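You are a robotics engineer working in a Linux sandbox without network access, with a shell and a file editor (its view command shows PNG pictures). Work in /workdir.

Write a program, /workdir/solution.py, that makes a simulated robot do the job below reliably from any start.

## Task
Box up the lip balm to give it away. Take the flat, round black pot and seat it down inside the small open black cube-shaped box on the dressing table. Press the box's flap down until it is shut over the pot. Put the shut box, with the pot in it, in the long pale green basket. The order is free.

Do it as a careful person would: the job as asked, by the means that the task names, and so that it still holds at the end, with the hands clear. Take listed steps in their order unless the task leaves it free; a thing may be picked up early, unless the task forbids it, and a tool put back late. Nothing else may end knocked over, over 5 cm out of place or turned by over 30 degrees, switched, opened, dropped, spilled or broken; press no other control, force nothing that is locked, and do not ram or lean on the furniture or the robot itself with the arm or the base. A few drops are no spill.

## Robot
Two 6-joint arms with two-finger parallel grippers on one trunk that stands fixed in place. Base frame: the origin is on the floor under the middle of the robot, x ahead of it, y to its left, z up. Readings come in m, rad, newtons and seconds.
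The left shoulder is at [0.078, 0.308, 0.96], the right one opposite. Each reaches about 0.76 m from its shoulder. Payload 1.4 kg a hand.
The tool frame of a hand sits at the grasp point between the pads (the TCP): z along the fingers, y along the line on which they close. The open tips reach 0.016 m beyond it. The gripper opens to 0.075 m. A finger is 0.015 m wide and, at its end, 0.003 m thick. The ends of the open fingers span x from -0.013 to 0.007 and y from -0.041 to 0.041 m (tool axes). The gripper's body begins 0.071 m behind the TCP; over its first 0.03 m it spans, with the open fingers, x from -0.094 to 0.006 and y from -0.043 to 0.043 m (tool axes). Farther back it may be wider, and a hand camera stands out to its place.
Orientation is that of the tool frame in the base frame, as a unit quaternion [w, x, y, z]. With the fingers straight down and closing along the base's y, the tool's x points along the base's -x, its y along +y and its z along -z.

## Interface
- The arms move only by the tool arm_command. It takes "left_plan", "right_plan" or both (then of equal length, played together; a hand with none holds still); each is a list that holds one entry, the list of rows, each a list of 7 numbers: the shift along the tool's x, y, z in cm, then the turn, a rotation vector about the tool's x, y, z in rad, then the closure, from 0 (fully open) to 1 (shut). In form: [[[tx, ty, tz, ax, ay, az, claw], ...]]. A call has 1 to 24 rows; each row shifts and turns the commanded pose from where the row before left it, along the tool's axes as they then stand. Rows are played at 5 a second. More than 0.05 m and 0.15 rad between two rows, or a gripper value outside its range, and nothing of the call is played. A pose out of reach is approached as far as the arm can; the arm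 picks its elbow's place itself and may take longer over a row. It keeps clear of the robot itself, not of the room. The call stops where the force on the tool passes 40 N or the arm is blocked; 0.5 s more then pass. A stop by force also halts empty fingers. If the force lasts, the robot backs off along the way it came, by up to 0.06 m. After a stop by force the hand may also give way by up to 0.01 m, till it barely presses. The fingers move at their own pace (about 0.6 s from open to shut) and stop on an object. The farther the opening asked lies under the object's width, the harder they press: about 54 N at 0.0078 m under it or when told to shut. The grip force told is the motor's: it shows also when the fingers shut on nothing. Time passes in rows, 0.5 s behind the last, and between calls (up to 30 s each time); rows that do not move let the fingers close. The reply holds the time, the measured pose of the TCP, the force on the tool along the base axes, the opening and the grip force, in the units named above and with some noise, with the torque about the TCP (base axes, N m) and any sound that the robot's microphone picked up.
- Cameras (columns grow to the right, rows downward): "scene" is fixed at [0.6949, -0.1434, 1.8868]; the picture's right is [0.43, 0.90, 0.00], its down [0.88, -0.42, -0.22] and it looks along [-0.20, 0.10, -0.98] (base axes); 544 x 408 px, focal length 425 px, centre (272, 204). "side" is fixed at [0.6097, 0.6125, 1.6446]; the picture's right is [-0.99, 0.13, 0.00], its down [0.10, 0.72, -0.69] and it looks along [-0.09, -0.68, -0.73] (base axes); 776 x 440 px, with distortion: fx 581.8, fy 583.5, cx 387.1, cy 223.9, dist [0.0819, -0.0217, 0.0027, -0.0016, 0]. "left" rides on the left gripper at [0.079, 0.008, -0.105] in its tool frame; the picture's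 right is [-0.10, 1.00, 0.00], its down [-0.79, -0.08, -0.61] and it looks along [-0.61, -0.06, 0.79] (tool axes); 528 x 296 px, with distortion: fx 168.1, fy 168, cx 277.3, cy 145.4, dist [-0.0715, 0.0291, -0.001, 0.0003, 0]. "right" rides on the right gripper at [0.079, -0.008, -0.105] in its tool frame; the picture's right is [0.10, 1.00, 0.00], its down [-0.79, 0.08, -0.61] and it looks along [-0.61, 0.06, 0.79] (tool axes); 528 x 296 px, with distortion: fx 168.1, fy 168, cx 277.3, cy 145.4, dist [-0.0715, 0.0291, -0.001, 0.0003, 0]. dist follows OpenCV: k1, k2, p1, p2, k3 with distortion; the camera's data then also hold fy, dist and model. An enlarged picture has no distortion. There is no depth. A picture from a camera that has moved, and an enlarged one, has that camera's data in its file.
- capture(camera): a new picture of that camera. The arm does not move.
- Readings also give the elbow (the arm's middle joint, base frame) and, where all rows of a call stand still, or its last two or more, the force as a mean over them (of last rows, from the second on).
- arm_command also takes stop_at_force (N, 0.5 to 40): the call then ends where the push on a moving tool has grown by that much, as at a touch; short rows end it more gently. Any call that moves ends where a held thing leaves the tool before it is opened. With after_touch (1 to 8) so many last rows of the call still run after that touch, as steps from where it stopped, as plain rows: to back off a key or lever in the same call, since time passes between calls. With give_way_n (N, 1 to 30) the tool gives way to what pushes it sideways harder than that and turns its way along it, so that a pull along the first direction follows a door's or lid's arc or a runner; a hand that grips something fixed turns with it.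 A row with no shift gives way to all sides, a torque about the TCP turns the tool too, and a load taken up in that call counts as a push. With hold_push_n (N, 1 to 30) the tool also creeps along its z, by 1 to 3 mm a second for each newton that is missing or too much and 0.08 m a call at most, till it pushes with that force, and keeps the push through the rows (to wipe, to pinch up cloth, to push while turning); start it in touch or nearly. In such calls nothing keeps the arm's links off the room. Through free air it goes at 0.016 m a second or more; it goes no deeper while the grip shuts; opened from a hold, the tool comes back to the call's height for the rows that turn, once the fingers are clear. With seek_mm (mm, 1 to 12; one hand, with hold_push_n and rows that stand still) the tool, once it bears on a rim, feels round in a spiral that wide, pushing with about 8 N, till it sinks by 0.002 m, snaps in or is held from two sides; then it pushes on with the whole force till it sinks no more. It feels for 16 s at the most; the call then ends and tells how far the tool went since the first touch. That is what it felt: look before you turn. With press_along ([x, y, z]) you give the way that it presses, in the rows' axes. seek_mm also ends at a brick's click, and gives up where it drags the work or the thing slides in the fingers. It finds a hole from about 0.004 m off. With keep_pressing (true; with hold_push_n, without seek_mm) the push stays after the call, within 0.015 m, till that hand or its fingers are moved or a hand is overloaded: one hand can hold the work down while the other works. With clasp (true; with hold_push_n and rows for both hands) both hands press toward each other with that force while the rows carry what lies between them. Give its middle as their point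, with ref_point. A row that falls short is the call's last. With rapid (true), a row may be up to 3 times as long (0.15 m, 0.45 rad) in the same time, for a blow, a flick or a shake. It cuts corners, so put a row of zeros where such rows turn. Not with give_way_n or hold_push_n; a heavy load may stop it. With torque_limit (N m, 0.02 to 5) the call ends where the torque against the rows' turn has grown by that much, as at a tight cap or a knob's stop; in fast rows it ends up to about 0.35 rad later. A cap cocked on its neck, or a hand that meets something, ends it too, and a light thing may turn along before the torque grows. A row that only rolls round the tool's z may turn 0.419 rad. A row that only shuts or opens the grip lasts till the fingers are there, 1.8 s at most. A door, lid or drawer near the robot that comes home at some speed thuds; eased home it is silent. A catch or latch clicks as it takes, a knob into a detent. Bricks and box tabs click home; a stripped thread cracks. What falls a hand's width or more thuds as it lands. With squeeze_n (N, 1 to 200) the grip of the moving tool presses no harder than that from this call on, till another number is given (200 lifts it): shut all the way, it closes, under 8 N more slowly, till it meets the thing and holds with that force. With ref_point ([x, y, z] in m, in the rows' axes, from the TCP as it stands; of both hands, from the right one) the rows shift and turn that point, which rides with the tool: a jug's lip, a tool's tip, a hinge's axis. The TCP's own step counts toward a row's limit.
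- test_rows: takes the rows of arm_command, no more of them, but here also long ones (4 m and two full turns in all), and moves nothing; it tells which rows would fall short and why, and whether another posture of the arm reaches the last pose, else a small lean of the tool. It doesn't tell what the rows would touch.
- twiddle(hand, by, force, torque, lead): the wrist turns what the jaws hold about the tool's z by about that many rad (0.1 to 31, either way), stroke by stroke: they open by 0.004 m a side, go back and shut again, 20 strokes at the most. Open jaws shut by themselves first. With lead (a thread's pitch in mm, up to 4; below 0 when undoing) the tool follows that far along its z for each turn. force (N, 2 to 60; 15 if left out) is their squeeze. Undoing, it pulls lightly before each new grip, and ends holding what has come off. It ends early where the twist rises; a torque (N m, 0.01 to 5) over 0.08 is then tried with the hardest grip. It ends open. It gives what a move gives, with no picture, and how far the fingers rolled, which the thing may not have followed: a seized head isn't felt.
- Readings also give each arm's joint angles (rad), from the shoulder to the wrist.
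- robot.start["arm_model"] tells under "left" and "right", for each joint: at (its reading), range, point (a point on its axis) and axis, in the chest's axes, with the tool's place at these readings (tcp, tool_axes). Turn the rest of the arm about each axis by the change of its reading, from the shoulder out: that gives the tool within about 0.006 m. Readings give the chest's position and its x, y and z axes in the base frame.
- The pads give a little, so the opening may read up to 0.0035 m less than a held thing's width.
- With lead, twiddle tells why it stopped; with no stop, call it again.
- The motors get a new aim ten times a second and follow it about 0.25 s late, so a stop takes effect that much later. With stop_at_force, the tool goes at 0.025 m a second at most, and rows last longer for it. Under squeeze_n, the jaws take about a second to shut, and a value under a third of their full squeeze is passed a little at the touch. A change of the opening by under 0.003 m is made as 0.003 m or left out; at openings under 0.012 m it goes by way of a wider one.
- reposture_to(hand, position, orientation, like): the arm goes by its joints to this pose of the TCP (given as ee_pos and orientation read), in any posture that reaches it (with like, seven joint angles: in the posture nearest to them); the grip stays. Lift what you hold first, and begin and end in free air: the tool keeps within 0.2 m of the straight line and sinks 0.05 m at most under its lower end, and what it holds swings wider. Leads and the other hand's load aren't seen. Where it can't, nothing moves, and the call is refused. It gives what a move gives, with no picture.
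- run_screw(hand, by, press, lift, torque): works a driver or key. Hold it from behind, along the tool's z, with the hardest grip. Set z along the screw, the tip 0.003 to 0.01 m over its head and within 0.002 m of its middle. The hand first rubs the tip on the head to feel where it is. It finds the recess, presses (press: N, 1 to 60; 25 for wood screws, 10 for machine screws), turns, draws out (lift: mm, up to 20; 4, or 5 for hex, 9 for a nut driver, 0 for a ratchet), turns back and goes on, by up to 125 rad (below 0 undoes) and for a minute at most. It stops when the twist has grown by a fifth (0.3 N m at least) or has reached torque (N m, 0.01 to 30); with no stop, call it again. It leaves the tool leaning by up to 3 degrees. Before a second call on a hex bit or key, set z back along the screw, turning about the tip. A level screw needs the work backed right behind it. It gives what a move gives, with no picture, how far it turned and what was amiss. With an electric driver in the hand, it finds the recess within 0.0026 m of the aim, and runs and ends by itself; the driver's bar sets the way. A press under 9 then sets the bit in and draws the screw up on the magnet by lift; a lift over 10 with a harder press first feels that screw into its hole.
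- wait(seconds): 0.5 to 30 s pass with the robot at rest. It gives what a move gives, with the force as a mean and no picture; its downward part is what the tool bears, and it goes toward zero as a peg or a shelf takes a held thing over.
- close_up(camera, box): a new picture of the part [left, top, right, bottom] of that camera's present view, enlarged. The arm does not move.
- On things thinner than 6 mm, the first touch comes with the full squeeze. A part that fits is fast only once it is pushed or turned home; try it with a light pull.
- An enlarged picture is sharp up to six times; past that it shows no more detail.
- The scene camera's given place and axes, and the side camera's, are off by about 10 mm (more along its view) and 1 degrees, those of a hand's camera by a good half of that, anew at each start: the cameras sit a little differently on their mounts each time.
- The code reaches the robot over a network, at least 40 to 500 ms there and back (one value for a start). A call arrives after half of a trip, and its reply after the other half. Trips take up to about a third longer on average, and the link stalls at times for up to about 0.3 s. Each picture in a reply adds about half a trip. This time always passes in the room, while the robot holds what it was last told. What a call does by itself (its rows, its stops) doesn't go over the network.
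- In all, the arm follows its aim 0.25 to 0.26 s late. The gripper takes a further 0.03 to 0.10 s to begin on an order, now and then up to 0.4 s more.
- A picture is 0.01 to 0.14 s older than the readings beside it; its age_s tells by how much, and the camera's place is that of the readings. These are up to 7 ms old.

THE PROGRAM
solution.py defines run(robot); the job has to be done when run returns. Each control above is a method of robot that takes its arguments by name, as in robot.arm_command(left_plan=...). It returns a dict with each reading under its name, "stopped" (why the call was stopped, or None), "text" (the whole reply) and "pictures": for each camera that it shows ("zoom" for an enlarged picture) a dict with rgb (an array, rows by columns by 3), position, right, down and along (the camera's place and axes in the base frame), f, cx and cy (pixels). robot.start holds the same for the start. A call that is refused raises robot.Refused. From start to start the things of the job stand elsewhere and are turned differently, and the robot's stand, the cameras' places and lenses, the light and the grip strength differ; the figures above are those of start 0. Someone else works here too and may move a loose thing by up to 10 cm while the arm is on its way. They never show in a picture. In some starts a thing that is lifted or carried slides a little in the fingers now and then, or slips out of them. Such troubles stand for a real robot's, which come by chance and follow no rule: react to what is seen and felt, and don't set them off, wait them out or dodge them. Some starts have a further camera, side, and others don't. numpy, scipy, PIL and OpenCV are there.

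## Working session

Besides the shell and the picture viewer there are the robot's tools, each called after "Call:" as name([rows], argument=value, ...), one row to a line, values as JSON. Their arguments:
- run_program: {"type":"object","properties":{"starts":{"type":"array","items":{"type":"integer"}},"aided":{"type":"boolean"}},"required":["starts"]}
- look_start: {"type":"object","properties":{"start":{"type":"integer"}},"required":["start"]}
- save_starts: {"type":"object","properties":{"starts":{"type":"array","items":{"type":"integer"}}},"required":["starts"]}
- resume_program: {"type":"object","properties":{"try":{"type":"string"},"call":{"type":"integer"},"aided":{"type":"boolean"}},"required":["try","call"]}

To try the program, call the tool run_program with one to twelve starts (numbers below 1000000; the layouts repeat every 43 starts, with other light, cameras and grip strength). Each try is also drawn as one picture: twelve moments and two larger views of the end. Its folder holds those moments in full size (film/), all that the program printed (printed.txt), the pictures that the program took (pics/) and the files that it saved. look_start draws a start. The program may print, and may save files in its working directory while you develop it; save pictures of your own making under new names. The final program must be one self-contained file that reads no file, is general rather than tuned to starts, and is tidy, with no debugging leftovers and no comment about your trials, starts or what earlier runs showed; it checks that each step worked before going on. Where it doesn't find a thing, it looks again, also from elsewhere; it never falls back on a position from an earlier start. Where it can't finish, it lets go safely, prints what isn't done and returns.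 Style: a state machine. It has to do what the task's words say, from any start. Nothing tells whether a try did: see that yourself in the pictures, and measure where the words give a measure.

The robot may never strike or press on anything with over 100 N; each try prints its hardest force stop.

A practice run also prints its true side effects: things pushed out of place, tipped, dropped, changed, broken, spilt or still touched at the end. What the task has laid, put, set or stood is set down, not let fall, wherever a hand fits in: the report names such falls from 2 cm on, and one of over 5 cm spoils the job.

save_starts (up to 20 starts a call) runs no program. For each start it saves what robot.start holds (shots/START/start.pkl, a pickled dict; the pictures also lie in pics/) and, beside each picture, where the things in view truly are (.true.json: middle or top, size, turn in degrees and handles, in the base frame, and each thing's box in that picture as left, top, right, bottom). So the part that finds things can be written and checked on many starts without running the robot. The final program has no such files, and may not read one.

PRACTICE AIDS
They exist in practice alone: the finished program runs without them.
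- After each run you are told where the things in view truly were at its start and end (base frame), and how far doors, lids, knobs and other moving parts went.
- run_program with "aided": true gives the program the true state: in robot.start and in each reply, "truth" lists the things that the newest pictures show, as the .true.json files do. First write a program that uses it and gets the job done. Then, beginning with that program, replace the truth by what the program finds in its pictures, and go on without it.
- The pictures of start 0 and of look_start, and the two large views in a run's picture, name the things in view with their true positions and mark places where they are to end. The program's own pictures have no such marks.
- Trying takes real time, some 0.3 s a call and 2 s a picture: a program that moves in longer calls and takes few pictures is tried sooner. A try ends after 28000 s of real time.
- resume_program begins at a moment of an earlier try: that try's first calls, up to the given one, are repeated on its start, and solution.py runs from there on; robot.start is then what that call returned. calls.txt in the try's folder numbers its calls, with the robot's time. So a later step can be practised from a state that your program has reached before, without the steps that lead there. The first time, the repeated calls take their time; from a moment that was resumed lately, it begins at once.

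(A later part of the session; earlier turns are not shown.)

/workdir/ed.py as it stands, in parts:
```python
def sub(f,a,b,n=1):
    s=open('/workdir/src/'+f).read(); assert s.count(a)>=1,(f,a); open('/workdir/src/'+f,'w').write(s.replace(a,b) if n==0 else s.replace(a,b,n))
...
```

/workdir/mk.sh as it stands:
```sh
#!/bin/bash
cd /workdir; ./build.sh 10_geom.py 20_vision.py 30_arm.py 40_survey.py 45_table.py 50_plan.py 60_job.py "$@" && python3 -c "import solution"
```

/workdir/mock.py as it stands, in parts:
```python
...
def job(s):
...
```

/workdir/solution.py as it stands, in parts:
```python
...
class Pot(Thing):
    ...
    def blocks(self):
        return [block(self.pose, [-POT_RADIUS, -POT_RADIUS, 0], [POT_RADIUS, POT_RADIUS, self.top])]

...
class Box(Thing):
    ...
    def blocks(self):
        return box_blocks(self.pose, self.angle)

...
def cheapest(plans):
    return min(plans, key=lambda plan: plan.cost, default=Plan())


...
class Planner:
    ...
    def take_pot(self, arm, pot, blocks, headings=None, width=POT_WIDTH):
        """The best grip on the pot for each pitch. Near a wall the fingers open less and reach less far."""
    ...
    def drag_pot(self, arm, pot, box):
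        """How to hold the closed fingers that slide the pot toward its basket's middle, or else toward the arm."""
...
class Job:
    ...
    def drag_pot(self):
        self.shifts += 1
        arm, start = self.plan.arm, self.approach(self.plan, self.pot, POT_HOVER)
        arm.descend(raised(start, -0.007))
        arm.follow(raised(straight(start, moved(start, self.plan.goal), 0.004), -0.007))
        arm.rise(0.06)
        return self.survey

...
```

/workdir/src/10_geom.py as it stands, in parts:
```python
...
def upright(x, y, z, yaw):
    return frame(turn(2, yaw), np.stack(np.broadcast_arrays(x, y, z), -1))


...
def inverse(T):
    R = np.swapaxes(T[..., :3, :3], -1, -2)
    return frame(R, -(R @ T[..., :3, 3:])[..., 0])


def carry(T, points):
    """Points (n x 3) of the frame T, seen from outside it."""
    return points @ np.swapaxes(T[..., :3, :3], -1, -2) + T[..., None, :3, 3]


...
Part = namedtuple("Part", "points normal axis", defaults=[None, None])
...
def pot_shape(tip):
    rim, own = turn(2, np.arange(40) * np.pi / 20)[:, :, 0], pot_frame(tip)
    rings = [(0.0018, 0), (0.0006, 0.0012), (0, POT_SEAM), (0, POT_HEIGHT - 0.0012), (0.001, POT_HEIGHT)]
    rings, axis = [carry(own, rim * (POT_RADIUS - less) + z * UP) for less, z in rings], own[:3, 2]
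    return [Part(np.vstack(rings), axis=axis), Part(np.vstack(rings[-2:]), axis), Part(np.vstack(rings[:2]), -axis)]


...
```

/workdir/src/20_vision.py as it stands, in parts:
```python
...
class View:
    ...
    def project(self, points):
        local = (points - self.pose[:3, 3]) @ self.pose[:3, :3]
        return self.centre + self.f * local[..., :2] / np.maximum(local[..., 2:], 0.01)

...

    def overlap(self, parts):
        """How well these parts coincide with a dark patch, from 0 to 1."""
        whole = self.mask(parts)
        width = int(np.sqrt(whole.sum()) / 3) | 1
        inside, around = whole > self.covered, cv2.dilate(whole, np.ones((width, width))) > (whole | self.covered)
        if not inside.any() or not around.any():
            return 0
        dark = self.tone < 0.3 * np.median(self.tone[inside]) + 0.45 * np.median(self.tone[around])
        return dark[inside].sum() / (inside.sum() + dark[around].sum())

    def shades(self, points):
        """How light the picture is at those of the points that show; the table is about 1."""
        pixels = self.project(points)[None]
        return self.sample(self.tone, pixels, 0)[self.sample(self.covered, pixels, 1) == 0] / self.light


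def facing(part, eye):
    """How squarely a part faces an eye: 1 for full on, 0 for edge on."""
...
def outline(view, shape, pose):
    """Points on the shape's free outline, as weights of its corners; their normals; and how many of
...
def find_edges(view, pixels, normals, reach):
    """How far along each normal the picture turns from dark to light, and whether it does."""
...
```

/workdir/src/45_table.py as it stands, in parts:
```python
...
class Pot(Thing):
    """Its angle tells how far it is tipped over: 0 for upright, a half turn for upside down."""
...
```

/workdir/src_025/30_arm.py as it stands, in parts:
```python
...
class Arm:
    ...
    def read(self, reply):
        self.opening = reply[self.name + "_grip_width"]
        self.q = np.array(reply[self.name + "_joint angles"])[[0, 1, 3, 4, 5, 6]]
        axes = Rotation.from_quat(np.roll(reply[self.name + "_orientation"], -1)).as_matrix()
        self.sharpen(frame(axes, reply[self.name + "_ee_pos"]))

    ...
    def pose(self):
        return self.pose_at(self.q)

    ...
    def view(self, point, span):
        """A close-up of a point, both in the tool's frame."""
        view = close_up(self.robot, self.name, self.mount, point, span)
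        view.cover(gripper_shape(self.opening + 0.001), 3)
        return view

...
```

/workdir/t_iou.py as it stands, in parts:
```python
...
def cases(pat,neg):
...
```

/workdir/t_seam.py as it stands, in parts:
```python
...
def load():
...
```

```bash
cd /workdir; sed -n 280,540p src/60_job.py; cat src/x_drop.py; cat tp.sh tr.sh
```

```text
        poses = (body.pose if body.hits else turned[0]) @ QUARTERS
        fits = [box.fit(view, pose, angle, 0.002, 0.015) for pose, angle in zip([*poses, poses[0]], [ajar] * 4 + [0])]
        guesses = [(Pot, turned[0])] + [(LyingPot, pose) for pose in turned[:12] if self.handled and not self.packed]
        pots = [kind(None).fit(view, pose, kind.angle, 0.012, 0.015)._replace(detail=0) for kind, pose in guesses]
        fits.append(max(pots, key=lambda found: found.share))
        favour = np.eye(6)[4] * np.select([self.shut, self.pressed, self.packed], [0.1, -0.1, -0.3], -1)
        best = np.argmax(merits(fits) + favour)
        share = fits[best].share + favour[best]
        if fits[best].hits < 40:
            return Sighting(0, Pot(None), None)
        middle = view.project(carry(fits[best].pose, 0.025 * UP[None]))
        floor = self.table.floor_at(spot)
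        pose = upright(*view.on_level(middle, floor + 0.025)[0, :2], floor, yaw_of(fits[best].pose))
        if best == 5:
            return Sighting(share, (LyingPot if fits[best].angle > 1 else Pot)(pose, doubt), None)
        box = Box(pose, doubt)
        box.angle, box.votes = (0, None) if best == 4 else (ajar, np.roll(merits(fits[:4]), -best) / 2)
        return Sighting(share, box, None if best == 4 else Box.filled(view, fits[best].pose))

    def recognise_box(self):
        """A box that stands where it was left has its hinge where it was."""
        box, last = self.box, self.last_box
        if last is None:
            return
        change = wrap(yaw_of(last.pose) - yaw_of(box.pose))
        if np.linalg.norm(box.place - last.place) > 0.02 + box.spread[0] or abs(wrap(change, np.pi / 2)) > 0.3:
            for arm in self.arms:
                arm.forget()
        elif last.votes is None:
            box.pose, box.votes = box.pose @ QUARTERS[round(change / (np.pi / 2)) % 4], None

    def inspect(self, arm, thing):
        """Look at a thing from well above, and from elsewhere if it isn't made out."""
        for other in self.arms:
            if other is not arm:
                self.park(other)
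        if arm.closure > 0:
            arm.grip(FULL_OPENING)
        angles = None
        if thing is self.box and self.packed and not self.shut:
            angles = ANY_FLAP if self.pressed else ANY_FLAP[ANY_FLAP > 1]
        if thing is self.pot and self.handled:
            angles = thing.angle + np.array([0, np.pi])
        for way in np.roll(range(3), -(self.setbacks // 2)):
            self.travel(arm, self.planner.vantage(arm, thing.place, way))
            if not arm.calibrated:
                arm.calibrate()
            with suppress(Unseen):
                if arm.calibrated:
                    return self.look(arm, thing, far=True, angles=angles)
        raise Unseen(f"the {arm.name} camera does not find the {thing.name}")

    def sight(self, arm, thing, guesses, spread, tilt=0.05):
        """A close-up by a hand's camera, and the fit of each guess (pose, angle) in it."""
        back = inverse(arm.pose)
        view = arm.view(carry(back @ thing.pose, np.array([[0, 0, thing.height / 2]]))[0], thing.span + 2 * spread)
        if thing is self.pot:
            view.cover(placed(back, self.table.walls_between((arm.pose @ arm.mount)[:3, 3], thing.place)), 2)
        if self.load:
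            view.cover(placed(self.load.held, self.load.thing.shape_at(self.load.thing.angle)), 4)
        return [thing.fit(view, back @ pose, angle, spread, tilt) for pose, angle in guesses]

    def look(self, arm, thing, far=False, touched=False, angles=None, toward_shut=0, tilt=0.05):
        """Bring the arm's bearings and the thing's place up to date from where the hand is."""
        votes = np.zeros(1) if thing.votes is None else thing.votes
        sides, angles = grid(np.arange(len(votes)), [thing.angle] if angles is None else angles)
        poses = thing.pose @ QUARTERS[sides]
        reach = 0.035 if arm.seen_at is None or thing.spread[0] > 0.02 else 0.015 if far else 0.008
        fits = self.sight(arm, thing, zip(poses, angles), reach, tilt)
        scores = merits(fits) + votes[sides] - 0.03 * abs(angles - thing.angle) - toward_shut * angles
        best = np.argmax(scores)
        if not good(fits[best]):
            kind = Unclear if fits[best].share > 0.25 else Unseen
            raise kind(f"the {arm.name} camera does not find the {thing.name}")
        spread = np.maximum(thing.spread, [0.008, 0.008, 0, 0, 0, 0.2]) if touched else thing.spread
        pose = arm.learn(fits[best], poses[best], spread)
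        if pose is None:
            raise Unseen(f"the {thing.name} is not where it was")
        thing.pose, thing.spread = levelled(pose, thing.place[2]), np.minimum(thing.spread, Pot.spread)
        if thing is self.pot:
            thing.angle = angles[best]
        if thing is self.box:
            thing.angle = 0 if self.shut else max(fits[best].angle, 0.01)
            votes = np.roll(scores.reshape(len(votes), -1).max(1), -sides[best])
            thing.votes = votes if (votes[1:] > votes[0] - 0.5).any() else None

    def holds(self):
        return self.load.width - 0.006 < self.load.arm.opening < self.load.width + 0.016

    def see_load(self):
        """Fit the load in the fingers: roughly, and closely as if it had just slid down."""
        arm, thing, _, held = self.load
        view = arm.view(carry(held, np.array([[0, 0, 0.02]]))[0], thing.span)
        if thing is self.pot:
            view.cover(placed(inverse(arm.pose) @ self.box.pose, box_shape(self.box.angle)), 6)
        slid = held @ upright(0, 0, np.arange(-0.012, 0.0055, 0.001), 0)
        pivoted = [from_step(np.r_[0, 0, 0, 0, pivot, 0]) @ held for pivot in thing.pivots]
        fit_from = partial(fit, view, thing.shape_at, angle=thing.angle, spread=thing.give + thing.freedom)
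        fits = [fit_from(pose) for pose in [*slid[2::5], *pivoted]]
        fits += [fit_from(pose, reaches=[2.5, 2.5]) for pose in slid]
        return max(fits, key=lambda found: found.hits and
                   found.hits * found.share * (1 - 2 * tilt_of(inverse(held) @ found.pose)))

    def feel_load(self):
        """Check that the load is still held, and see how it sits in the fingers."""
        arm, thing, width, held = self.load
        found = self.see_load()
        if self.holds() and not good(found):
            arm.rise(0.04)
            found = self.see_load()
        if not self.holds() or not good(found):
            if width == WALL_WIDTH:
                # The fingers cannot tell a pinched wall from nothing, so they open just clear of the rim.
                arm.descend(raised(thing.pose @ inverse(held), 0.015))
                self.let_go(SPARE, 0.06)
            raise Trouble(f"the {thing.name} is not held properly")
        self.load = self.load._replace(held=found.pose)
        if carry(inverse(found.pose), FINGERTIP[None])[0, 2] > thing.top - 0.003:
            raise Trouble(f"the {thing.name} has slid to the very fingertips")

    # ---- moving

    def blocks(self, *left_out):
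        return [part for thing in (self.pot, self.box) if thing and thing not in left_out for part in thing.blocks()]

    def takings(self):
        """The hands that can take the pot, with their grips on it."""
        takings = {arm: self.planner.take_pot(arm, self.pot.pose, self.box.blocks()) for arm in self.arms if self.pot}
        return {arm: grips for arm, grips in takings.items() if cheapest(grips).cost < np.inf}

    @staticmethod
    def feasible(plan, purpose):
        if plan.cost == np.inf:
            raise Awkward(f"there is no way to {purpose}")
        return plan

    def travel(self, arm, pose):
        goal, room = arm.joints_for(pose)
        if room < -0.003:
            raise Trouble(f"a pose is out of the {arm.name} arm's reach")
        self.travel_joints(arm, goal)

    def travel_joints(self, arm, goal):
        points, blocks = hand_points(arm.opening), self.blocks()
        if self.load:
            points = np.vstack([laden(inverse(self.load.held), arm.opening), self.load.held[:3, 3]])
            blocks = self.blocks(self.load.thing)
        arm.run_joints(self.planner.route(arm, goal, points, blocks) if self.planner else [goal])

    def park(self, arm):
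        if abs(arm.q - PARKED).max() > 0.1:
            if carry(arm.pose, FINGERTIP[None])[0, 2] < TABLE + 0.07:
                arm.grip(min(arm.opening + LET_GO, FULL_OPENING))
                arm.rise(0.06)
            self.travel_joints(arm, PARKED)

    def approach(self, plan, thing, hover):
        """Bring the hand down by sight to just over its grip on a thing, and return the pose of that grip."""
        arm = plan.arm
        arm.grip(plan.width + plan.spare)
        self.travel(arm, self.planner.lookout(arm, thing.pose @ plan.grip, thing, hover, self.blocks()))
        self.look(arm, thing)
        goal = thing.pose @ plan.grip
        if np.linalg.norm(arm.pose[:2, 3] - goal[:2, 3]) > 0.012 or pitch_of(arm.pose) < pitch_of(goal) - 0.03:
            self.travel(arm, arm.above(goal, hover))
        arm.descend(arm.above(goal, 0.008))
        if self.table.hidden((arm.pose @ arm.mount)[None], thing.place)[0] < 0.3:
            with suppress(Unclear):
                self.look(arm, thing, tilt=0.004)
        return thing.pose @ plan.grip

    def take(self, plan, thing, hover):
        arm, goal = plan.arm, self.approach(plan, thing, hover)
        arm.descend(goal)
        arm.settle(FINGERTIP, carry(goal, FINGERTIP[None])[0], 0.002, 3)
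        for squeeze in thing.squeezes:
            arm.grip(0, squeeze)
        # The closing fingers turn the thing square and bring what they pinch between them.
        held = inverse(arm.pose) @ thing.pose @ upright(0, 0, 0, wrap(yaw_of(plan.grip), np.pi / 2))
        pinched = carry(held, np.array([[-BOX_HALF * (plan.width == WALL_WIDTH), 0, 0.02]]))[0]
        self.load = Load(arm, thing, plan.width, moved(held, [0, -pinched[1], 0]))
        if not self.holds():
            raise Trouble(f"the fingers missed the {thing.name}")
        arm.rise(0.06 if thing is self.pot else 0.03)
        self.feel_load()

    def ways_held(self):
        """The grip as it is, and with the load tipped a little about the line between the fingers."""
        arm, _, width, held = self.load
        grip = inverse(held)
        tipped = [from_step(np.r_[0, 0, BOX_HALF * abs(tilt), grip[:3, 1] * tilt]) @ grip for tilt in TILTS]
        return [Plan((tilt / 0.1) ** 2, arm, grip, width) for tilt, grip in zip(TILTS, tipped)]

    def set_down(self, plan, hover, more):
        arm, thing, _, held = self.load
        self.travel(arm, arm.above(plan.goal @ plan.grip, hover))
        arm.descend(plan.goal @ plan.grip)
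        thing.pose = levelled(arm.pose @ held, self.table.floor_at(plan.goal[:3, 3]))
        self.let_go(more, 0.07)

    def lay_down(self):
        """Lower what is still held till it touches, and let go."""
        if self.load:
            arm = self.load.arm
            height = (arm.pose @ self.load.held)[2, 3] - TABLE
            with suppress(Trouble):
                arm.run_joints([arm.q + SHOULDER * height / 0.55], stop_at_force=15)
            self.let_go(LET_GO, 0.07)

    def let_go(self, more, height, slant=0):
        arm, _, width, _ = self.load
        arm.grip(max(width, arm.opening) + more)
        self.load = None
        arm.rise(height, slant)

    def in_basket(self):
        return self.feasible(cheapest(map(self.planner.put_in_basket, self.ways_held())), "set the box in the basket")

    def over_box(self):
        """The tool's pose at which the pot's base lies level in the box's mouth."""
        grip = inverse(self.load.held)
        cost, heading = self.planner.seat_pot(self.load.arm, self.box.pose, self.box.angle, [pitch_of(grip)])
        self.feasible(Plan(cost[0]), "bring the pot into the box")
        return self.box.pose @ upright(0, 0, BOX_HEIGHT, heading[0] - yaw_of(grip) - np.pi) @ grip

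    def line_up_pot(self, base):
        """Hover just over the mouth till a fresh look shows the pot's base lined up with it."""
        arm = self.load.arm
        for count in range(7):
            self.look(arm, self.box)
            mouth = self.box.place + (BOX_HEIGHT - 0.001) * UP
            if arm.settle(base, mouth, 0.0006 + 0.0001 * count, 5, 0.013) and arm.hopping:
                return True
        return False

    def lower_pot(self, base):
        """Take the pot down till the fingers near the rim; it has gone in if the box kept its place."""
        arm, box = self.load.arm, self.box
        rim = box.place + BOX_HEIGHT * UP
        for _ in range(4):
            height = carry(arm.pose, base[None])[0, 2] - rim[2]
            if height > -0.003:
                arm.dip((height + 0.004) / 0.55)
        depth = carry(inverse(self.load.held), FINGERTIP[None])[0, 2] - 0.002
        arm.run_joints([arm.q + arm.steer(base, rim - depth * UP)])
        found = self.sight(arm, box, [(box.pose, box.angle)], 0.008)[0]
        if not good(found):
            return False
        x, y, z = carry(inverse(found.pose), base[None])[0]
        return max(abs(x), abs(y)) < 0.0035 and z < BOX_HEIGHT - 0.004


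def run(robot):
    Job(robot).run()
_seat=Job.seat_pot
def seat_pot(j):
    if DEV.get('dropped'): return _seat(j)
    DEV['dropped']=1; print('DROP t=0')
    rng=np.random.default_rng(int(j.robot.start['pictures']['scene']['rgb'].sum())); arm=j.load.arm; W=j.table.others[0][0]; held=j.load.held
    spot=carry(W,np.array([[*(rng.uniform(-1,1,2)*[.085,.045]),0]]))[0]; want=rng.choice([1.1,1.1,1.5])
    for n in range(40000):
        p=spot+rng.normal(0,n*1e-6,3)*[1,1,0]+UP*(.05+n*2.5e-6)
        R=tool_axes(arm.bearing(p)+rng.uniform(-1,1),rng.uniform(0,1.6))@turn(2,rng.uniform(-1.8,1.8)); T=frame(R,p)
        if tilt_of(T@held)<want or arm.joints_for(T)[1]<.005: continue
        if j.table.gaps(carry(T,np.vstack([hand_points(.06),laden(inverse(held),.04)])),j.box.blocks()).min()>.012: break
    print('  drop at',p*1000,'tilt %.0f'%np.degrees(tilt_of(T@held)))
    up=arm.joints_for(T)[0]-SHOULDER*.15; j.travel_joints(arm,up); j.travel(arm,T); arm.grip(.06); j.load=None; j.travel_joints(arm,up-SHOULDER*.05)
    raise Slipped('dev drop')
Job.seat_pot=seat_pot
#!/bin/bash
for d in runs/$1_start${2:-*}; do echo "== $d"; awk '/^DROP/{on=1} on&&/^SHUT_FLAP/{exit} on' $d/out.txt | grep -E "drop at|!!|^  pot|take pot|set_down|slid|Traceback|Error" | sed -e 's/ box (array.*| / | /' -e 's/ box=.*//' -e 's/array//' | cut -c1-150 | awk '!s[$0]++' | awk '/^  pot/{k=$NF $(NF-1) $(NF-2) $(NF-3); if(k==l) next; l=k} 1'; done
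#!/bin/bash
# compact trace: states and troubles
for d in runs/$1_start${2:-*}; do echo "== $d"; awk '/^[A-Z_]+ t=/{ if($1!="SURVEY"&&$1!="RECOVER"&&$1!="CHOOSE") printf "%s ", tolower($1) (NF>3?"("substr($4,1,1)" "$5")":"") } /!!/{sub(/^ *!! /,""); printf "\n   !%d %s\n", NR, substr($0,1,130)} /^Done|^Not done|Traceback/{print substr($0,1,80)}' $d/out.txt | awk '{k=$0; sub(/![0-9]+ /,"",k); if(!(k in s)||s[k]<2) print; s[k]++}'; done
```

```bash
cd /workdir; export OMP_NUM_THREADS=1 OPENBLAS_NUM_THREADS=1; cat t_iou.py; ./mk.sh; time python3 t_iou.py '026_*' 2>&1 | tail -60
```

```text
import sys,solution as S,ds,numpy as np,cv2
from solution import *
import t_id3 as T
from multiprocessing import Pool
def cases(pat,neg):
    seen=set()
    for e in ds.load(S,pat):
        if e['tag']!='scene' or e['cap'] is None: continue
        v=e['view'](); h,w=v.tone.shape; Tr=e['truth']
        if 'lip balm box' not in Tr or 'lip balm pot' not in Tr: continue
        spot=v.on_level([[w/2,h/2]],TABLE+.025)[0]-[0,0,.025]
        d={k:np.linalg.norm(spot[:2]-Tr[k]['centre'][:2]) for k in('lip balm box','lip balm pot')}
        kind='box' if d['lip balm box']<.045 else 'pot' if d['lip balm pot']<.045 else 'other' if min(d.values())>.09 else None
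        cam='scene' if v.pose[2,3]>1.75 else 'side' if v.pose[2,3]>1.4 else 'hand'
        key=(e['run'],kind,tuple(np.round(spot[:2]/.02)),cam)
        if key in seen or kind is None or (kind=='box' and len(seen)%4) or (neg and kind=='pot' and len(seen)%3): continue
        seen.add(key); e=dict(e); del e['view']
        yield dict(e=e,kind=kind,cam=cam,spot=spot,tilt=Tr['lip balm pot'].get('tilt'))
def one(c):
    v=T.view(c['e']); turned=upright(*c['spot'],np.radians(np.arange(0,180,15))); out=[]
    for kind,poses in((Pot,turned[:1]),(LyingPot,turned)):
        fits=[Thing.fit(kind(None),v,p,kind.angle,.012,.015) for p in poses]
        r=[(F.share,v.overlap(placed(F.pose,pot_shape(F.angle))),F.hits,(F.pose[2,3]-TABLE)*1000) if F.hits else (0,0,0,0) for F in fits]
        out.append(max(r,key=lambda x:x[0]+2*x[1]))
    return out
if __name__=='__main__':
    C=list(cases(sys.argv[1],0))+(list(cases(sys.argv[2],1)) if len(sys.argv)>2 else []); R={}
    for c,(a,b) in zip(C,Pool(2).map(one,C)):
        k=c['kind']+(str(c['tilt']) if c['kind']=='pot' else ''); R.setdefault(k,[]).append(a+b)
        if k in('pot90','pot180') or (k=='pot0' and (a[1]<.85 or a[0]<.7)) or (c['kind']!='pot' and max(a[1],b[1])>.74):
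            print(c['e']['run'],c['e']['n'],c['cam'],k,'stand %.2f %.2f h%d z%.0f'%a,'| lie %.2f %.2f h%d z%.0f'%b)
    for k,r in R.items(): print(k,len(r),np.percentile(r,[0,50,100],axis=0)[:,[0,1,4,5]].round(2).tolist())
026_start0 27 scene pot180 stand 0.97 0.77 h114 z-11 | lie 0.49 0.73 h57 z27
026_start12 18 scene pot0 stand 0.93 0.83 h121 z6 | lie 0.20 0.81 h24 z1
026_start15 30 scene pot180 stand 0.46 0.79 h63 z38 | lie 0.16 0.80 h17 z21
026_start15 37 side pot180 stand 0.48 0.41 h76 z-1 | lie 0.26 0.47 h28 z2
026_start15 38 side pot180 stand 0.97 0.89 h60 z-10 | lie 0.93 0.90 h28 z-6
026_start20 20 scene pot90 stand 0.13 0.69 h17 z-20 | lie 0.83 0.86 h88 z-27
026_start20 28 scene pot90 stand 0.27 0.65 h36 z19 | lie 0.62 0.78 h78 z-21
026_start20 29 scene box stand 0.15 0.61 h19 z8 | lie 0.37 0.78 h49 z85
026_start20 31 side pot90 stand 0.18 0.81 h30 z4 | lie 0.80 0.81 h104 z-12
026_start29 34 scene pot0 stand 1.15 0.83 h141 z13 | lie 0.21 0.81 h25 z16
026_start36 24 scene pot90 stand 0.15 0.60 h19 z-15 | lie 0.43 0.73 h44 z-55
026_start36 27 side pot90 stand 0.20 0.52 h18 z2 | lie 1.12 0.81 h56 z-21
026_start36 36 scene pot90 stand 0.20 0.74 h25 z-24 | lie 0.62 0.89 h63 z-24
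026_start36 39 side pot90 stand 0.20 0.78 h33 z-50 | lie 0.94 0.82 h130 z-18
026_start4 19 scene pot90 stand 0.19 0.82 h22 z-20 | lie 0.77 0.88 h70 z-25
026_start8 8 scene box stand 0.13 0.65 h20 z4 | lie 0.40 0.88 h56 z124
026_start8 62 hand box stand 0.18 0.65 h20 z8 | lie 0.42 0.78 h34 z-13
026_start8 64 hand other stand 0.30 0.76 h24 z27 | lie 0.63 0.80 h45 z36
026_start8 77 hand box stand 0.19 0.62 h32 z42 | lie 0.31 0.79 h62 z72
other 37 [[0.0, 0.0, 0.0, 0.0], [0.12, 0.38, 0.25, 0.39], [0.38, 0.76, 0.64, 0.8]]
pot0 13 [[0.86, 0.83, 0.19, 0.77], [1.05, 0.87, 0.25, 0.84], [1.2, 0.95, 0.4, 0.91]]
box 13 [[0.11, 0.0, 0.31, 0.58], [0.18, 0.61, 0.4, 0.7], [0.27, 0.73, 0.46, 0.88]]
pot180 4 [[0.46, 0.41, 0.16, 0.47], [0.73, 0.78, 0.37, 0.76], [0.97, 0.89, 0.93, 0.9]]
pot90 8 [[0.13, 0.52, 0.43, 0.73], [0.19, 0.72, 0.79, 0.82], [0.27, 0.82, 1.12, 0.89]]
real	0m25.306s
user	0m40.615s
sys	0m0.450s
```

```bash
cd /workdir; export OMP_NUM_THREADS=1 OPENBLAS_NUM_THREADS=1; python3 - <<'E'
from ed import *
s=open('src/20_vision.py').read()
a=s.index('    def overlap(self, parts):'); b=s.index('    def shades(self, points):')
open('src/20_vision.py','w').write(s[:a]+s[b:])
E
./mk.sh; cat mock.py; cat t_ly2.py | head -40; cat t_held4.py; cat t_held5.py
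```

```text
import solution as S,pickle,types,numpy as np
from lay import L
def job(s):
    st=pickle.load(open(f'/workdir/shots/{s}/start.pkl','rb')); j=S.Job(types.SimpleNamespace(start=st))
    p=st['pictures']['scene']; v=S.View(p,S.camera_pose(p)); l=L[s]
    j.table=t=S.Table(v); j.planner=S.Planner(t); top=t.inward>0; t.basket=S.Basket(S.find_green_basket(v,top)[1])
    sp=list(S.dark_spots(v,top)); off=min(sp,key=lambda x:np.linalg.norm(x[:2]-l['pot'][:2]))[:2]-l['pot'][:2]
    j.pot=S.Pot(S.upright(*(l['pot'][:2]+off),.752,0)); j.box=S.Box(S.upright(*(l['box'][:2]+off),.75,np.radians(l['yaw']+90)))
    for a in j.arms: a.error[6:8]=off; a.q=S.PARKED.copy()
    t.mark_clutter([j.pot,j.box]); return j
import sys,mock,numpy as np,time
from solution import *
from multiprocessing import Pool
R,H=POT_RADIUS,POT_HEIGHT
def one(s):
    j=mock.job(s); rng=np.random.default_rng(s); pl=j.planner; W=j.table.others[0][0]; out=[]
    mv=pl.move_box(j.arms,j.takings(),j.box.pose,j.box.angle,j.blocks(j.box))
    if mv.cost<np.inf: j.box.pose=mv.goal
    for n in range(int(sys.argv[1])):
        yaw=rng.uniform(0,2*np.pi); ext=abs(np.array([np.cos(yaw),np.sin(yaw)]))*H/2+abs(np.array([np.sin(yaw),np.cos(yaw)]))*R
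        lim=WHITE_HALF-.010-ext; p=rng.uniform(-1,1,2)*lim; wall=rng.random()<.6
        if n==0: pot=Pot(W@upright(*p*.8,.002,0)); pot.angle=np.pi
        else:
            if wall: d=np.array([-np.sin(yaw),np.cos(yaw)])*rng.choice([-1,1]); p=p+d*np.min((np.sign(d)*lim-p)/d)
            pot=LyingPot(W@upright(*p,.002,yaw))
        seq=[]
        for k in range(5):
            t=time.process_time(); q=cheapest(pl.right_pot(a,pot,j.box) for a in j.arms); t=time.process_time()-t
            if q.cost==np.inf: seq.append('NONE'); break
            own=q.goal@pot_frame(pot.angle); tip=np.degrees(tilt_of(own)); T=q.goal@q.grip
            seq.append('%s%d p%d>%d sw%d tip%d c%.0f y%.2f (%.0fs)'%(q.arm.name[0],q.width*1000,np.degrees(pitch_of(q.grip)),np.degrees(pitch_of(T)),np.degrees(wrap(yaw_of(T)+np.pi-q.arm.bearing(T[:3,3]))),tip,q.cost,q.goal[1,3],t))
            if tip<45: break
            pot=LyingPot(upright(*carry(own,np.array([[0,0,H/2]]))[0,:2],TABLE,np.arctan2(own[1,2],own[0,2])))
        print(s,'UD' if n==0 else 'wall' if wall else 'free',' | '.join(seq),flush=True)
if __name__=='__main__': Pool(2).map(one,range(1,43,7))
import sys,solution as S,numpy as np,re,pickle,glob,cv2
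from multiprocessing import Pool
from functools import partial
import t_id3 as T
np.set_printoptions(precision=1,suppress=True,linewidth=200)
def cases():
    out=[]
    for d in sorted(glob.glob('runs/02[0-9]_*')+glob.glob('runs/019_*')):
        try: L=pickle.load(open(d+'/log.pkl','rb')); txt=open(d+'/out.txt').read()
        except Exception: continue
        for e in L:
            if e['tag'] not in('held','feel_load'): continue
            i=txt.index('#%d %s'%(e['n'],e['tag'])); tk=re.findall(r'  take (\w+)',txt[:i])
            held,ang=e['guess'][0]
            if d>='runs/023': held=held@S.upright(0,0,.010,0)
            out.append((d[5:],e,tk[-1],held,ang))
    return out
def light(v,shape,pose):
    m=v.mask(S.placed(pose,shape))>v.covered
    return (v.tone[m]>.55*v.light).mean() if m.any() else 1
def one(c):
    d,e,kind,held,ang=c; v=T.view(e); th=(S.Pot if kind=='pot' else S.Box)(None)
    slid=held@S.upright(0,0,np.arange(-.012,.0055,.001),0); piv=[S.from_step(np.r_[0,0,0,0,p,0])@held for p in th.pivots]
    f=partial(S.fit,v,th.shape_at,angle=ang,spread=th.give+th.freedom)
    fits=[F for F in [f(p) for p in [*slid[2::5],*piv]]+[f(p,reaches=[2.5]*2) for p in slid] if F.hits]
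    return np.array([[F.hits,S.tilt_of(S.inverse(held)@F.pose),(S.inverse(held)@F.pose)[2,3],light(v,th.shape_at(F.angle),F.pose),F.share,
        S.carry(S.inverse(F.pose),S.FINGERTIP[None])[0,2]-S.carry(S.inverse(held),S.FINGERTIP[None])[0,2]] for F in fits]).reshape(-1,6)
if __name__=='__main__':
    C=cases(); R=Pool(2).map(one,C); pickle.dump([((c[0],c[1]['n'],c[2],c[4]),r) for c,r in zip(C,R)],open('/tmp/held4.pkl','wb')); print(len(C))
import pickle,numpy as np
np.set_printoptions(precision=2,suppress=True,linewidth=200)
D=pickle.load(open('/tmp/held4.pkl','rb'))
V={'old':lambda r:r[:,0]*(1-r[:,1]),'hs':lambda r:r[:,0]*r[:,4]*(1-2*r[:,1]),'prior':lambda r:r[:,0]*r[:,4]*(1-2*r[:,1]-10*abs(r[:,5]))}
for k,r in D:
    if not len(r): continue
    b=[r[f(r).argmax()] for f in V.values()]
    if max(abs(x[5]) for x in b)>.003 or np.ptp([x[5] for x in b])>.0015 or max(x[1] for x in b)>.07: print(k[:3],int(np.degrees(k[3])),' | '.join('h%d t%.0f up%.1f l%.2f s%.2f'%(x[0],np.degrees(x[1]),x[5]*1000,x[3],x[4]) for x in b))
```

```bash
cd /workdir; export OMP_NUM_THREADS=1 OPENBLAS_NUM_THREADS=1; cat > t_nom.py <<'E'
import mock,numpy as np
from solution import *
from multiprocessing import Pool
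def one(s):
    j=mock.job(s); pl=j.planner; out=[]
    for a in j.arms:
        t=cheapest(pl.take_pot(a,j.pot.pose,j.box.blocks())).cost; d=pl.drag_pot(a,j.pot,j.box).cost
        out.append('%s take %.1f drag %.1f %s'%(a.name[0],t,d,'DRAG' if d+10<t<np.inf else ''))
    return s,out
if __name__=='__main__':
    for s,o in Pool(2).map(one,range(43)): print(s,' | '.join(o))
E
time python3 t_nom.py; cp /tmp/held4.pkl /tmp/held4_old.pkl; time python3 t_held4.py; python3 - <<'E'
import pickle,numpy as np
N={k[:3]:r for k,r in pickle.load(open('/tmp/held4.pkl','rb'))}; O={k[:3]:r for k,r in pickle.load(open('/tmp/held4_old.pkl','rb'))}
f=lambda r:r[(r[:,0]*r[:,4]*(1-2*r[:,1])).argmax()]
d=np.array([np.r_[f(N[k]),f(O[k])] for k in N if k in O and k[2]=='pot' and len(N[k]) and len(O[k])])
print(len(d)); np.set_printoptions(precision=3,suppress=True,linewidth=200)
print(np.percentile(d[:,[0,6,4,10]],[0,5,50,100],axis=0)); print(np.percentile(abs(d[:,5]-d[:,11])*1000,[50,90,99,100]))
E
```

```text
0 l take 0.0 drag 0.0  | r take 13.7 drag inf 
1 l take 0.2 drag 0.6  | r take inf drag inf 
2 l take 0.0 drag 0.0  | r take 12.2 drag inf 
3 l take 0.0 drag 0.0  | r take inf drag inf 
4 l take 0.0 drag 0.0  | r take inf drag inf 
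5 l take 0.0 drag 0.1  | r take inf drag inf 
6 l take 0.0 drag 0.2  | r take inf drag inf 
7 l take 0.0 drag 0.0  | r take inf drag inf 
8 l take 0.0 drag 0.0  | r take inf drag inf 
9 l take 0.0 drag 0.0  | r take inf drag inf 
10 l take 0.0 drag 0.0  | r take 13.4 drag 3.8 
11 l take 0.0 drag 0.1  | r take inf drag inf 
12 l take 0.0 drag 0.0  | r take inf drag inf 
13 l take 0.0 drag 0.0  | r take inf drag inf 
14 l take 0.0 drag 0.0  | r take inf drag inf 
15 l take 0.0 drag 0.0  | r take 12.5 drag inf 
16 l take 0.0 drag 0.1  | r take inf drag inf 
17 l take 0.0 drag 0.0  | r take 12.8 drag inf 
18 l take 0.2 drag 0.3  | r take inf drag inf 
19 l take 0.0 drag 0.0  | r take 13.1 drag inf 
20 l take 0.0 drag 0.0  | r take inf drag inf 
21 l take 0.2 drag 0.3  | r take inf drag inf 
22 l take 0.2 drag 0.3  | r take inf drag inf 
23 l take 0.2 drag 0.5  | r take inf drag inf 
24 l take 0.2 drag 0.8  | r take inf drag inf 
25 l take 0.2 drag 0.6  | r take inf drag inf 
26 l take 0.0 drag 0.0  | r take inf drag inf 
27 l take 0.2 drag 0.6  | r take inf drag inf 
28 l take 0.0 drag 0.0  | r take inf drag inf 
29 l take 0.0 drag 0.0  | r take 13.0 drag 4.3 
30 l take 0.0 drag 0.0  | r take 12.1 drag inf 
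31 l take 0.0 drag 0.1  | r take inf drag inf 
32 l take 0.0 drag 0.0  | r take 13.0 drag inf 
33 l take 0.0 drag 0.0  | r take inf drag inf 
34 l take 0.0 drag 0.0  | r take 3.5 drag inf 
35 l take 0.0 drag 0.0  | r take inf drag inf 
36 l take 0.0 drag 0.0  | r take inf drag inf 
37 l take 0.0 drag 0.1  | r take 13.3 drag inf 
38 l take 0.0 drag 0.1  | r take 13.4 drag inf 
39 l take 0.0 drag 0.0  | r take 3.5 drag inf 
40 l take 0.0 drag 0.1  | r take 13.5 drag inf 
41 l take 0.0 drag 0.1  | r take inf drag inf 
42 l take 0.0 drag 0.0  | r take inf drag inf 
412
133
[[ 43.     63.      0.423   0.481]
 [ 52.8    74.      0.519   0.551]
 [110.    113.      0.96    0.858]
 [138.    138.      1.166   1.   ]]
[0.006 0.036 3.169 4.448]
real	0m20.735s
user	0m35.588s
sys	0m1.561s

real	1m15.945s
user	2m25.804s
sys	0m1.231s
```

```bash
cd /workdir; python3 - <<'E'
import pickle,numpy as np
N={k[:3]:r for k,r in pickle.load(open('/tmp/held4.pkl','rb'))}; O={k[:3]:r for k,r in pickle.load(open('/tmp/held4_old.pkl','rb'))}
f=lambda r:r[(r[:,0]*r[:,4]*(1-2*r[:,1])).argmax()]
np.set_printoptions(precision=3,suppress=True,linewidth=200)
for k in N:
    if k[2]=='pot' and len(N[k]):
        n=f(N[k]); o=f(O[k]) if k in O and len(O[k]) else n*0
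        if n[4]<.68 or (k in O and abs(n[5]-o[5])>.001): print(k,n,o)
E
cat pick.py; grep -n "def pot_shape" -A8 src_025/10_geom.py
```

```text
('021_start38', 34, 'pot') [64.     0.001  0.     0.043  0.621 -0.   ] [83.     0.001  0.     0.043  0.597 -0.   ]
('021_start38', 39, 'pot') [54.     0.002 -0.002  0.011  0.47   0.002] [86.     0.005 -0.002  0.011  0.558  0.002]
('021_start38', 45, 'pot') [59.     0.007 -0.004  0.01   0.423  0.005] [84.     0.003 -0.     0.01   0.553  0.   ]
('021_start39', 24, 'pot') [48.     0.005 -0.     0.027  0.466  0.   ] [74.     0.012  0.004  0.023  0.548 -0.003]
('022_start38', 31, 'pot') [54.     0.002 -0.     0.056  0.568  0.   ] [102.      0.027   0.001   0.054   0.779  -0.001]
('022_start38', 37, 'pot') [51.     0.    -0.     0.056  0.537  0.   ] [96.     0.029  0.001  0.054  0.738 -0.001]
('022_start38', 38, 'pot') [51.     0.002 -0.     0.036  0.531 -0.   ] [79.     0.024  0.001  0.036  0.598 -0.001]
('022_start38', 43, 'pot') [57.     0.005 -0.     0.053  0.6    0.   ] [78.     0.005  0.     0.05   0.605 -0.   ]
('022_start38', 48, 'pot') [55.     0.003  0.     0.047  0.579 -0.   ] [74.     0.004 -0.     0.047  0.565 -0.   ]
('022_start40', 27, 'pot') [48.     0.006 -0.001  0.079  0.475  0.001] [65.     0.008 -0.001  0.079  0.481  0.001]
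('022_start40', 28, 'pot') [50.     0.007 -0.001  0.071  0.5    0.001] [65.     0.009 -0.001  0.071  0.481  0.001]
('022_start40', 33, 'pot') [50.     0.001 -0.     0.079  0.495  0.   ] [71.     0.001  0.     0.079  0.522 -0.   ]
('022_start40', 38, 'pot') [43.     0.004 -0.003  0.082  0.426  0.003] [63.     0.005 -0.     0.072  0.481  0.   ]
('022_start83', 22, 'pot') [57.     0.003  0.002  0.012  0.582 -0.002] [77.     0.008  0.002  0.011  0.583 -0.002]
('022_start83', 23, 'pot') [62.     0.008  0.002  0.012  0.633 -0.002] [73.     0.008  0.002  0.012  0.549 -0.002]
('022_start83', 24, 'pot') [61.     0.007  0.     0.031  0.629 -0.   ] [78.     0.007  0.     0.031  0.591 -0.   ]
('023_start193', 30, 'pot') [56.     0.004 -0.     0.047  0.566  0.   ] [73.     0.002 -0.     0.047  0.545  0.   ]
('023_start193', 35, 'pot') [67.     0.01  -0.     0.042  0.67   0.   ] [86.     0.001 -0.     0.041  0.642  0.   ]
('024_start259', 20, 'pot') [55.     0.001  0.001  0.015  0.611 -0.001] [ 0.  0.  0.  0.  0. -0.]
('024_start259', 21, 'pot') [60.     0.003 -0.     0.008  0.659  0.   ] [ 0.  0. -0.  0.  0.  0.]
# pick.py out run:start:n,n,n ...   -> montage of tiles
import sys,cv2,numpy as np
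T=[]
for a in sys.argv[1:]:
    r,s,ns=a.split(':')
    for n in map(int,ns.split(',')):
        M=cv2.imread(f'/workdir/runs/{r}_start{s}/m{n//30}.jpg'); i=n%30; t=M[222*(i//5):222*(i//5+1),396*(i%5):396*(i%5+1)].copy(); cv2.putText(t,'s'+s,(4,214),0,.5,(0,0,255),1); T.append(t)
c=min(4,len(T))
while len(T)%c: T.append(T[0]*0)
cv2.imwrite('/tmp/a.png',np.vstack([np.hstack(T[k:k+c]) for k in range(0,len(T),c)]))
167:def pot_shape(_=None):
168-    rim = turn(2, np.arange(40) * np.pi / 20)[:, :, 0]
169-    rings = [(0.0018, 0), (0.0006, 0.0012), (0, 0.017), (0, POT_HEIGHT - 0.0012), (0.001, POT_HEIGHT)]
170-    rings = [rim * (POT_RADIUS - less) + z * UP for less, z in rings]
171-    return [Part(np.vstack(rings), axis=UP), Part(np.vstack(rings[-2:]))]
172-
173-
174-def basket_shape(_=None):
175-    bend = turn(2, np.radians([0, 30, 60, 90]))[:, :2, 0] * 0.012
```

```bash
cd /workdir; export OMP_NUM_THREADS=1 OPENBLAS_NUM_THREADS=1; cat > t_held7.py <<'E'
import sys,solution as S,numpy as np,cv2,t_held4 as H,t_id3 as T
from functools import partial
want=[('021_start38',39),('021_start38',45),('021_start39',24),('022_start38',31),('022_start40',27),('022_start40',38)]
tiles=[]
for d,e,kind,held,ang in H.cases():
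    if (d,e['n']) not in want: continue
    v=T.view(e); th=S.Pot(None); f=partial(S.fit,v,th.shape_at,angle=ang,spread=th.give+th.freedom)
    slid=held@S.upright(0,0,np.arange(-.012,.0055,.001),0)
    F=max([f(p) for p in slid[2::5]]+[f(p,reaches=[2.5]*2) for p in slid],key=lambda F:F.hits and F.hits*F.share)
    sh=th.shape_at(0); w,n,due=S.outline(v,sh,F.pose); px=v.project(S.carry(F.pose,w@np.vstack([p.points for p in sh]))); off,cl=S.find_edges(v,px,n,2.5)
    eye=S.carry(S.inverse(F.pose),v.pose[None,:3,3])[0]; print(d,e['n'],[round(S.facing(p,eye),2) for p in sh],F.hits,round(F.share,2),len(px),due)
    im=np.clip((v.rgb/255.)**.6*255,0,255).astype('u1')[:,:,::-1].copy()
    for p,o,c in zip(px,off,cl): cv2.circle(im,tuple(np.round(p).astype(int)),1,(0,255,0) if c and abs(o)<.9 else (0,0,255),-1)
    tiles.append(im)
cv2.imwrite('/tmp/a.png',np.vstack([np.hstack(tiles[:3]),np.hstack(tiles[3:])]))
E
python3 t_held7.py
```

```text
021_start38 39 [np.float64(0.99), np.float64(0.06), np.float64(-0.23)] 54 0.47 116 116.0
021_start38 45 [np.float64(0.98), np.float64(0.1), np.float64(-0.27)] 59 0.42 158 139.5
021_start39 24 [np.float64(0.99), np.float64(0.08), np.float64(-0.23)] 48 0.47 103 103.0
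022_start38 31 [np.float64(0.99), np.float64(0.02), np.float64(-0.21)] 54 0.57 95 95.0
022_start40 27 [np.float64(0.99), np.float64(0.02), np.float64(-0.2)] 48 0.48 100 100.0
022_start40 38 [np.float64(1.0), np.float64(-0.01), np.float64(-0.17)] 43 0.43 101 101.0
```

View /tmp/a.png

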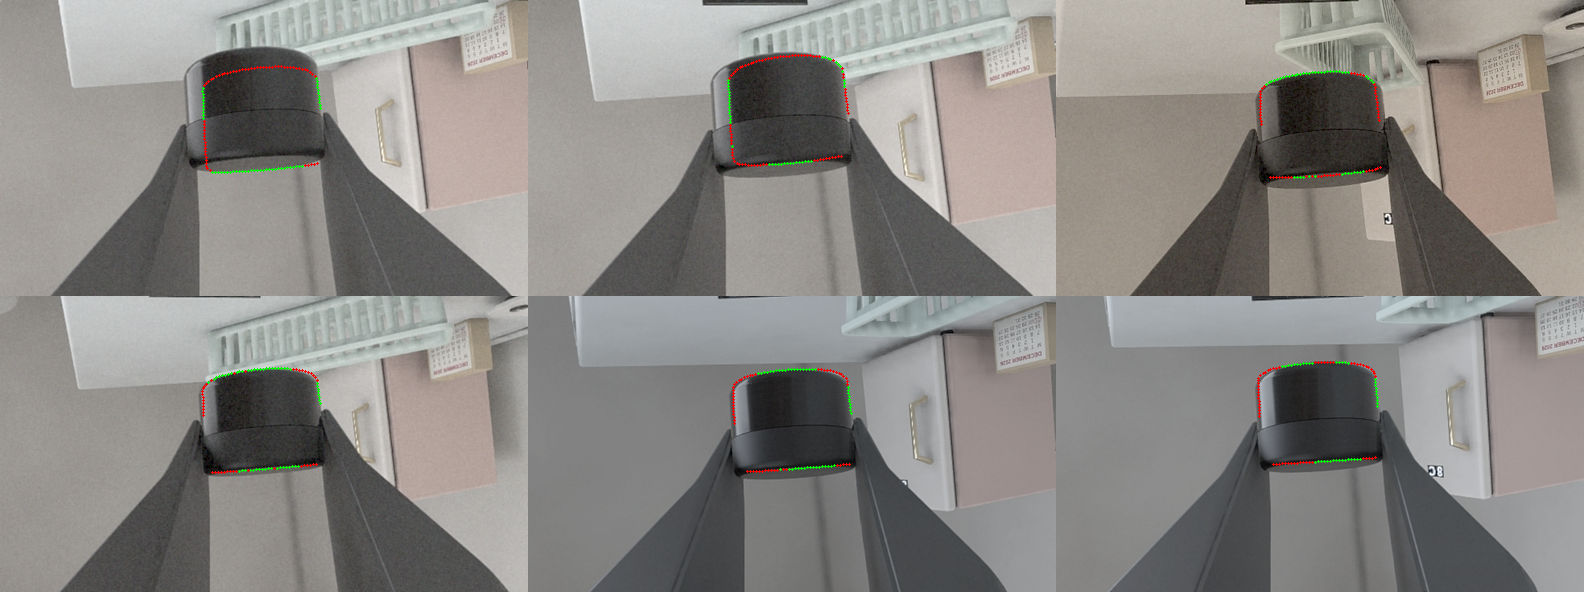

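```bash
cd /workdir; export OMP_NUM_THREADS=1 OPENBLAS_NUM_THREADS=1; python3 - <<'E'
from ed import *
sub('10_geom.py','''    return [Part(np.vstack(rings), axis=axis), Part(np.vstack(rings[-2:]), axis), Part(np.vstack(rings[:2]), -axis)]
''','''    ends = [Part(np.vstack(end), None if out[2] > 0.5 else out) for end, out in ((rings[-2:], axis), (rings[:2], -axis))]
    return [Part(np.vstack(rings), axis=axis)] + ends
''')
E
sed -i 's/    ends = \[Part(np.vstack(end), None if out\[2\] > 0.5 else out) for end, out in ((rings\[-2:\], axis), (rings\[:2\], -axis))\]/    ends = (rings[-2:], axis), (rings[:2], -axis)/; s/    return \[Part(np.vstack(rings), axis=axis)\] + ends/    return [Part(np.vstack(rings), axis=axis)] + [Part(np.vstack(end), out if out[2] < 0.5 else None)\n                                                  for end, out in ends]/' src/10_geom.py; grep -n "def pot_shape" -A9 src/10_geom.py; ./mk.sh; python3 t_held4.py; python3 - <<'E'
import pickle,numpy as np
N={k[:3]:r for k,r in pickle.load(open('/tmp/held4.pkl','rb'))}; O={k[:3]:r for k,r in pickle.load(open('/tmp/held4_old.pkl','rb'))}
f=lambda r:r[(r[:,0]*r[:,4]*(1-2*r[:,1])).argmax()]
d=np.array([np.r_[f(N[k]),f(O[k])] for k in N if k in O and k[2]=='pot' and len(N[k]) and len(O[k])])
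print(len(d)); np.set_printoptions(precision=3,suppress=True,linewidth=200)
print(np.percentile(d[:,[0,6,4,10]],[0,5,50,100],axis=0)); print(np.percentile(abs(d[:,5]-d[:,11])*1000,[50,90,99,100]))
E
python3 t_seam.py 2>&1 | tail -20
```

```text
177:def pot_shape(tip):
178-    rim, own = turn(2, np.arange(40) * np.pi / 20)[:, :, 0], pot_frame(tip)
179-    rings = [(0.0018, 0), (0.0006, 0.0012), (0, POT_SEAM), (0, POT_HEIGHT - 0.0012), (0.001, POT_HEIGHT)]
180-    rings, axis = [carry(own, rim * (POT_RADIUS - less) + z * UP) for less, z in rings], own[:3, 2]
181-    ends = (rings[-2:], axis), (rings[:2], -axis)
182-    return [Part(np.vstack(rings), axis=axis)] + [Part(np.vstack(end), out if out[2] < 0.5 else None)
183-                                                  for end, out in ends]
184-
185-
186-def basket_shape(_=None):
412
133
[[ 64.     63.      0.481   0.481]
 [ 74.     74.      0.555   0.551]
 [112.    113.      0.866   0.858]
 [138.    138.      1.      1.   ]]
[0.002 0.012 0.021 0.024]
l pot 133 [0.038 0.056 0.077 0.111 0.141 0.28 ] b [0.009 0.02  0.032] z [0.01575 0.016   0.0165 ]
[]
held 130 [-0.014 -0.011  0.124  0.179  0.221  0.334] b [0.015 0.033 0.048] z [0.0155  0.01575 0.016  ]
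[('021_start38', 34, np.float32(0.013), np.float32(0.027)), ('021_start38', 39, np.float32(0.028), np.float32(0.042)), ('021_start38', 45, np.float32(0.026), np.float32(0.032))]
[('020_start33', 24, 'l pot', np.float32(0.009), np.float32(0.08)), ('020_start33', 25, 'l pot', np.float32(0.012), np.float32(0.132)), ('020_start33', 27, 'held', np.float32(0.017), np.float32(0.226)), ('020_start33', 28, 'held', np.float32(0.026), np.float32(0.211))]
```

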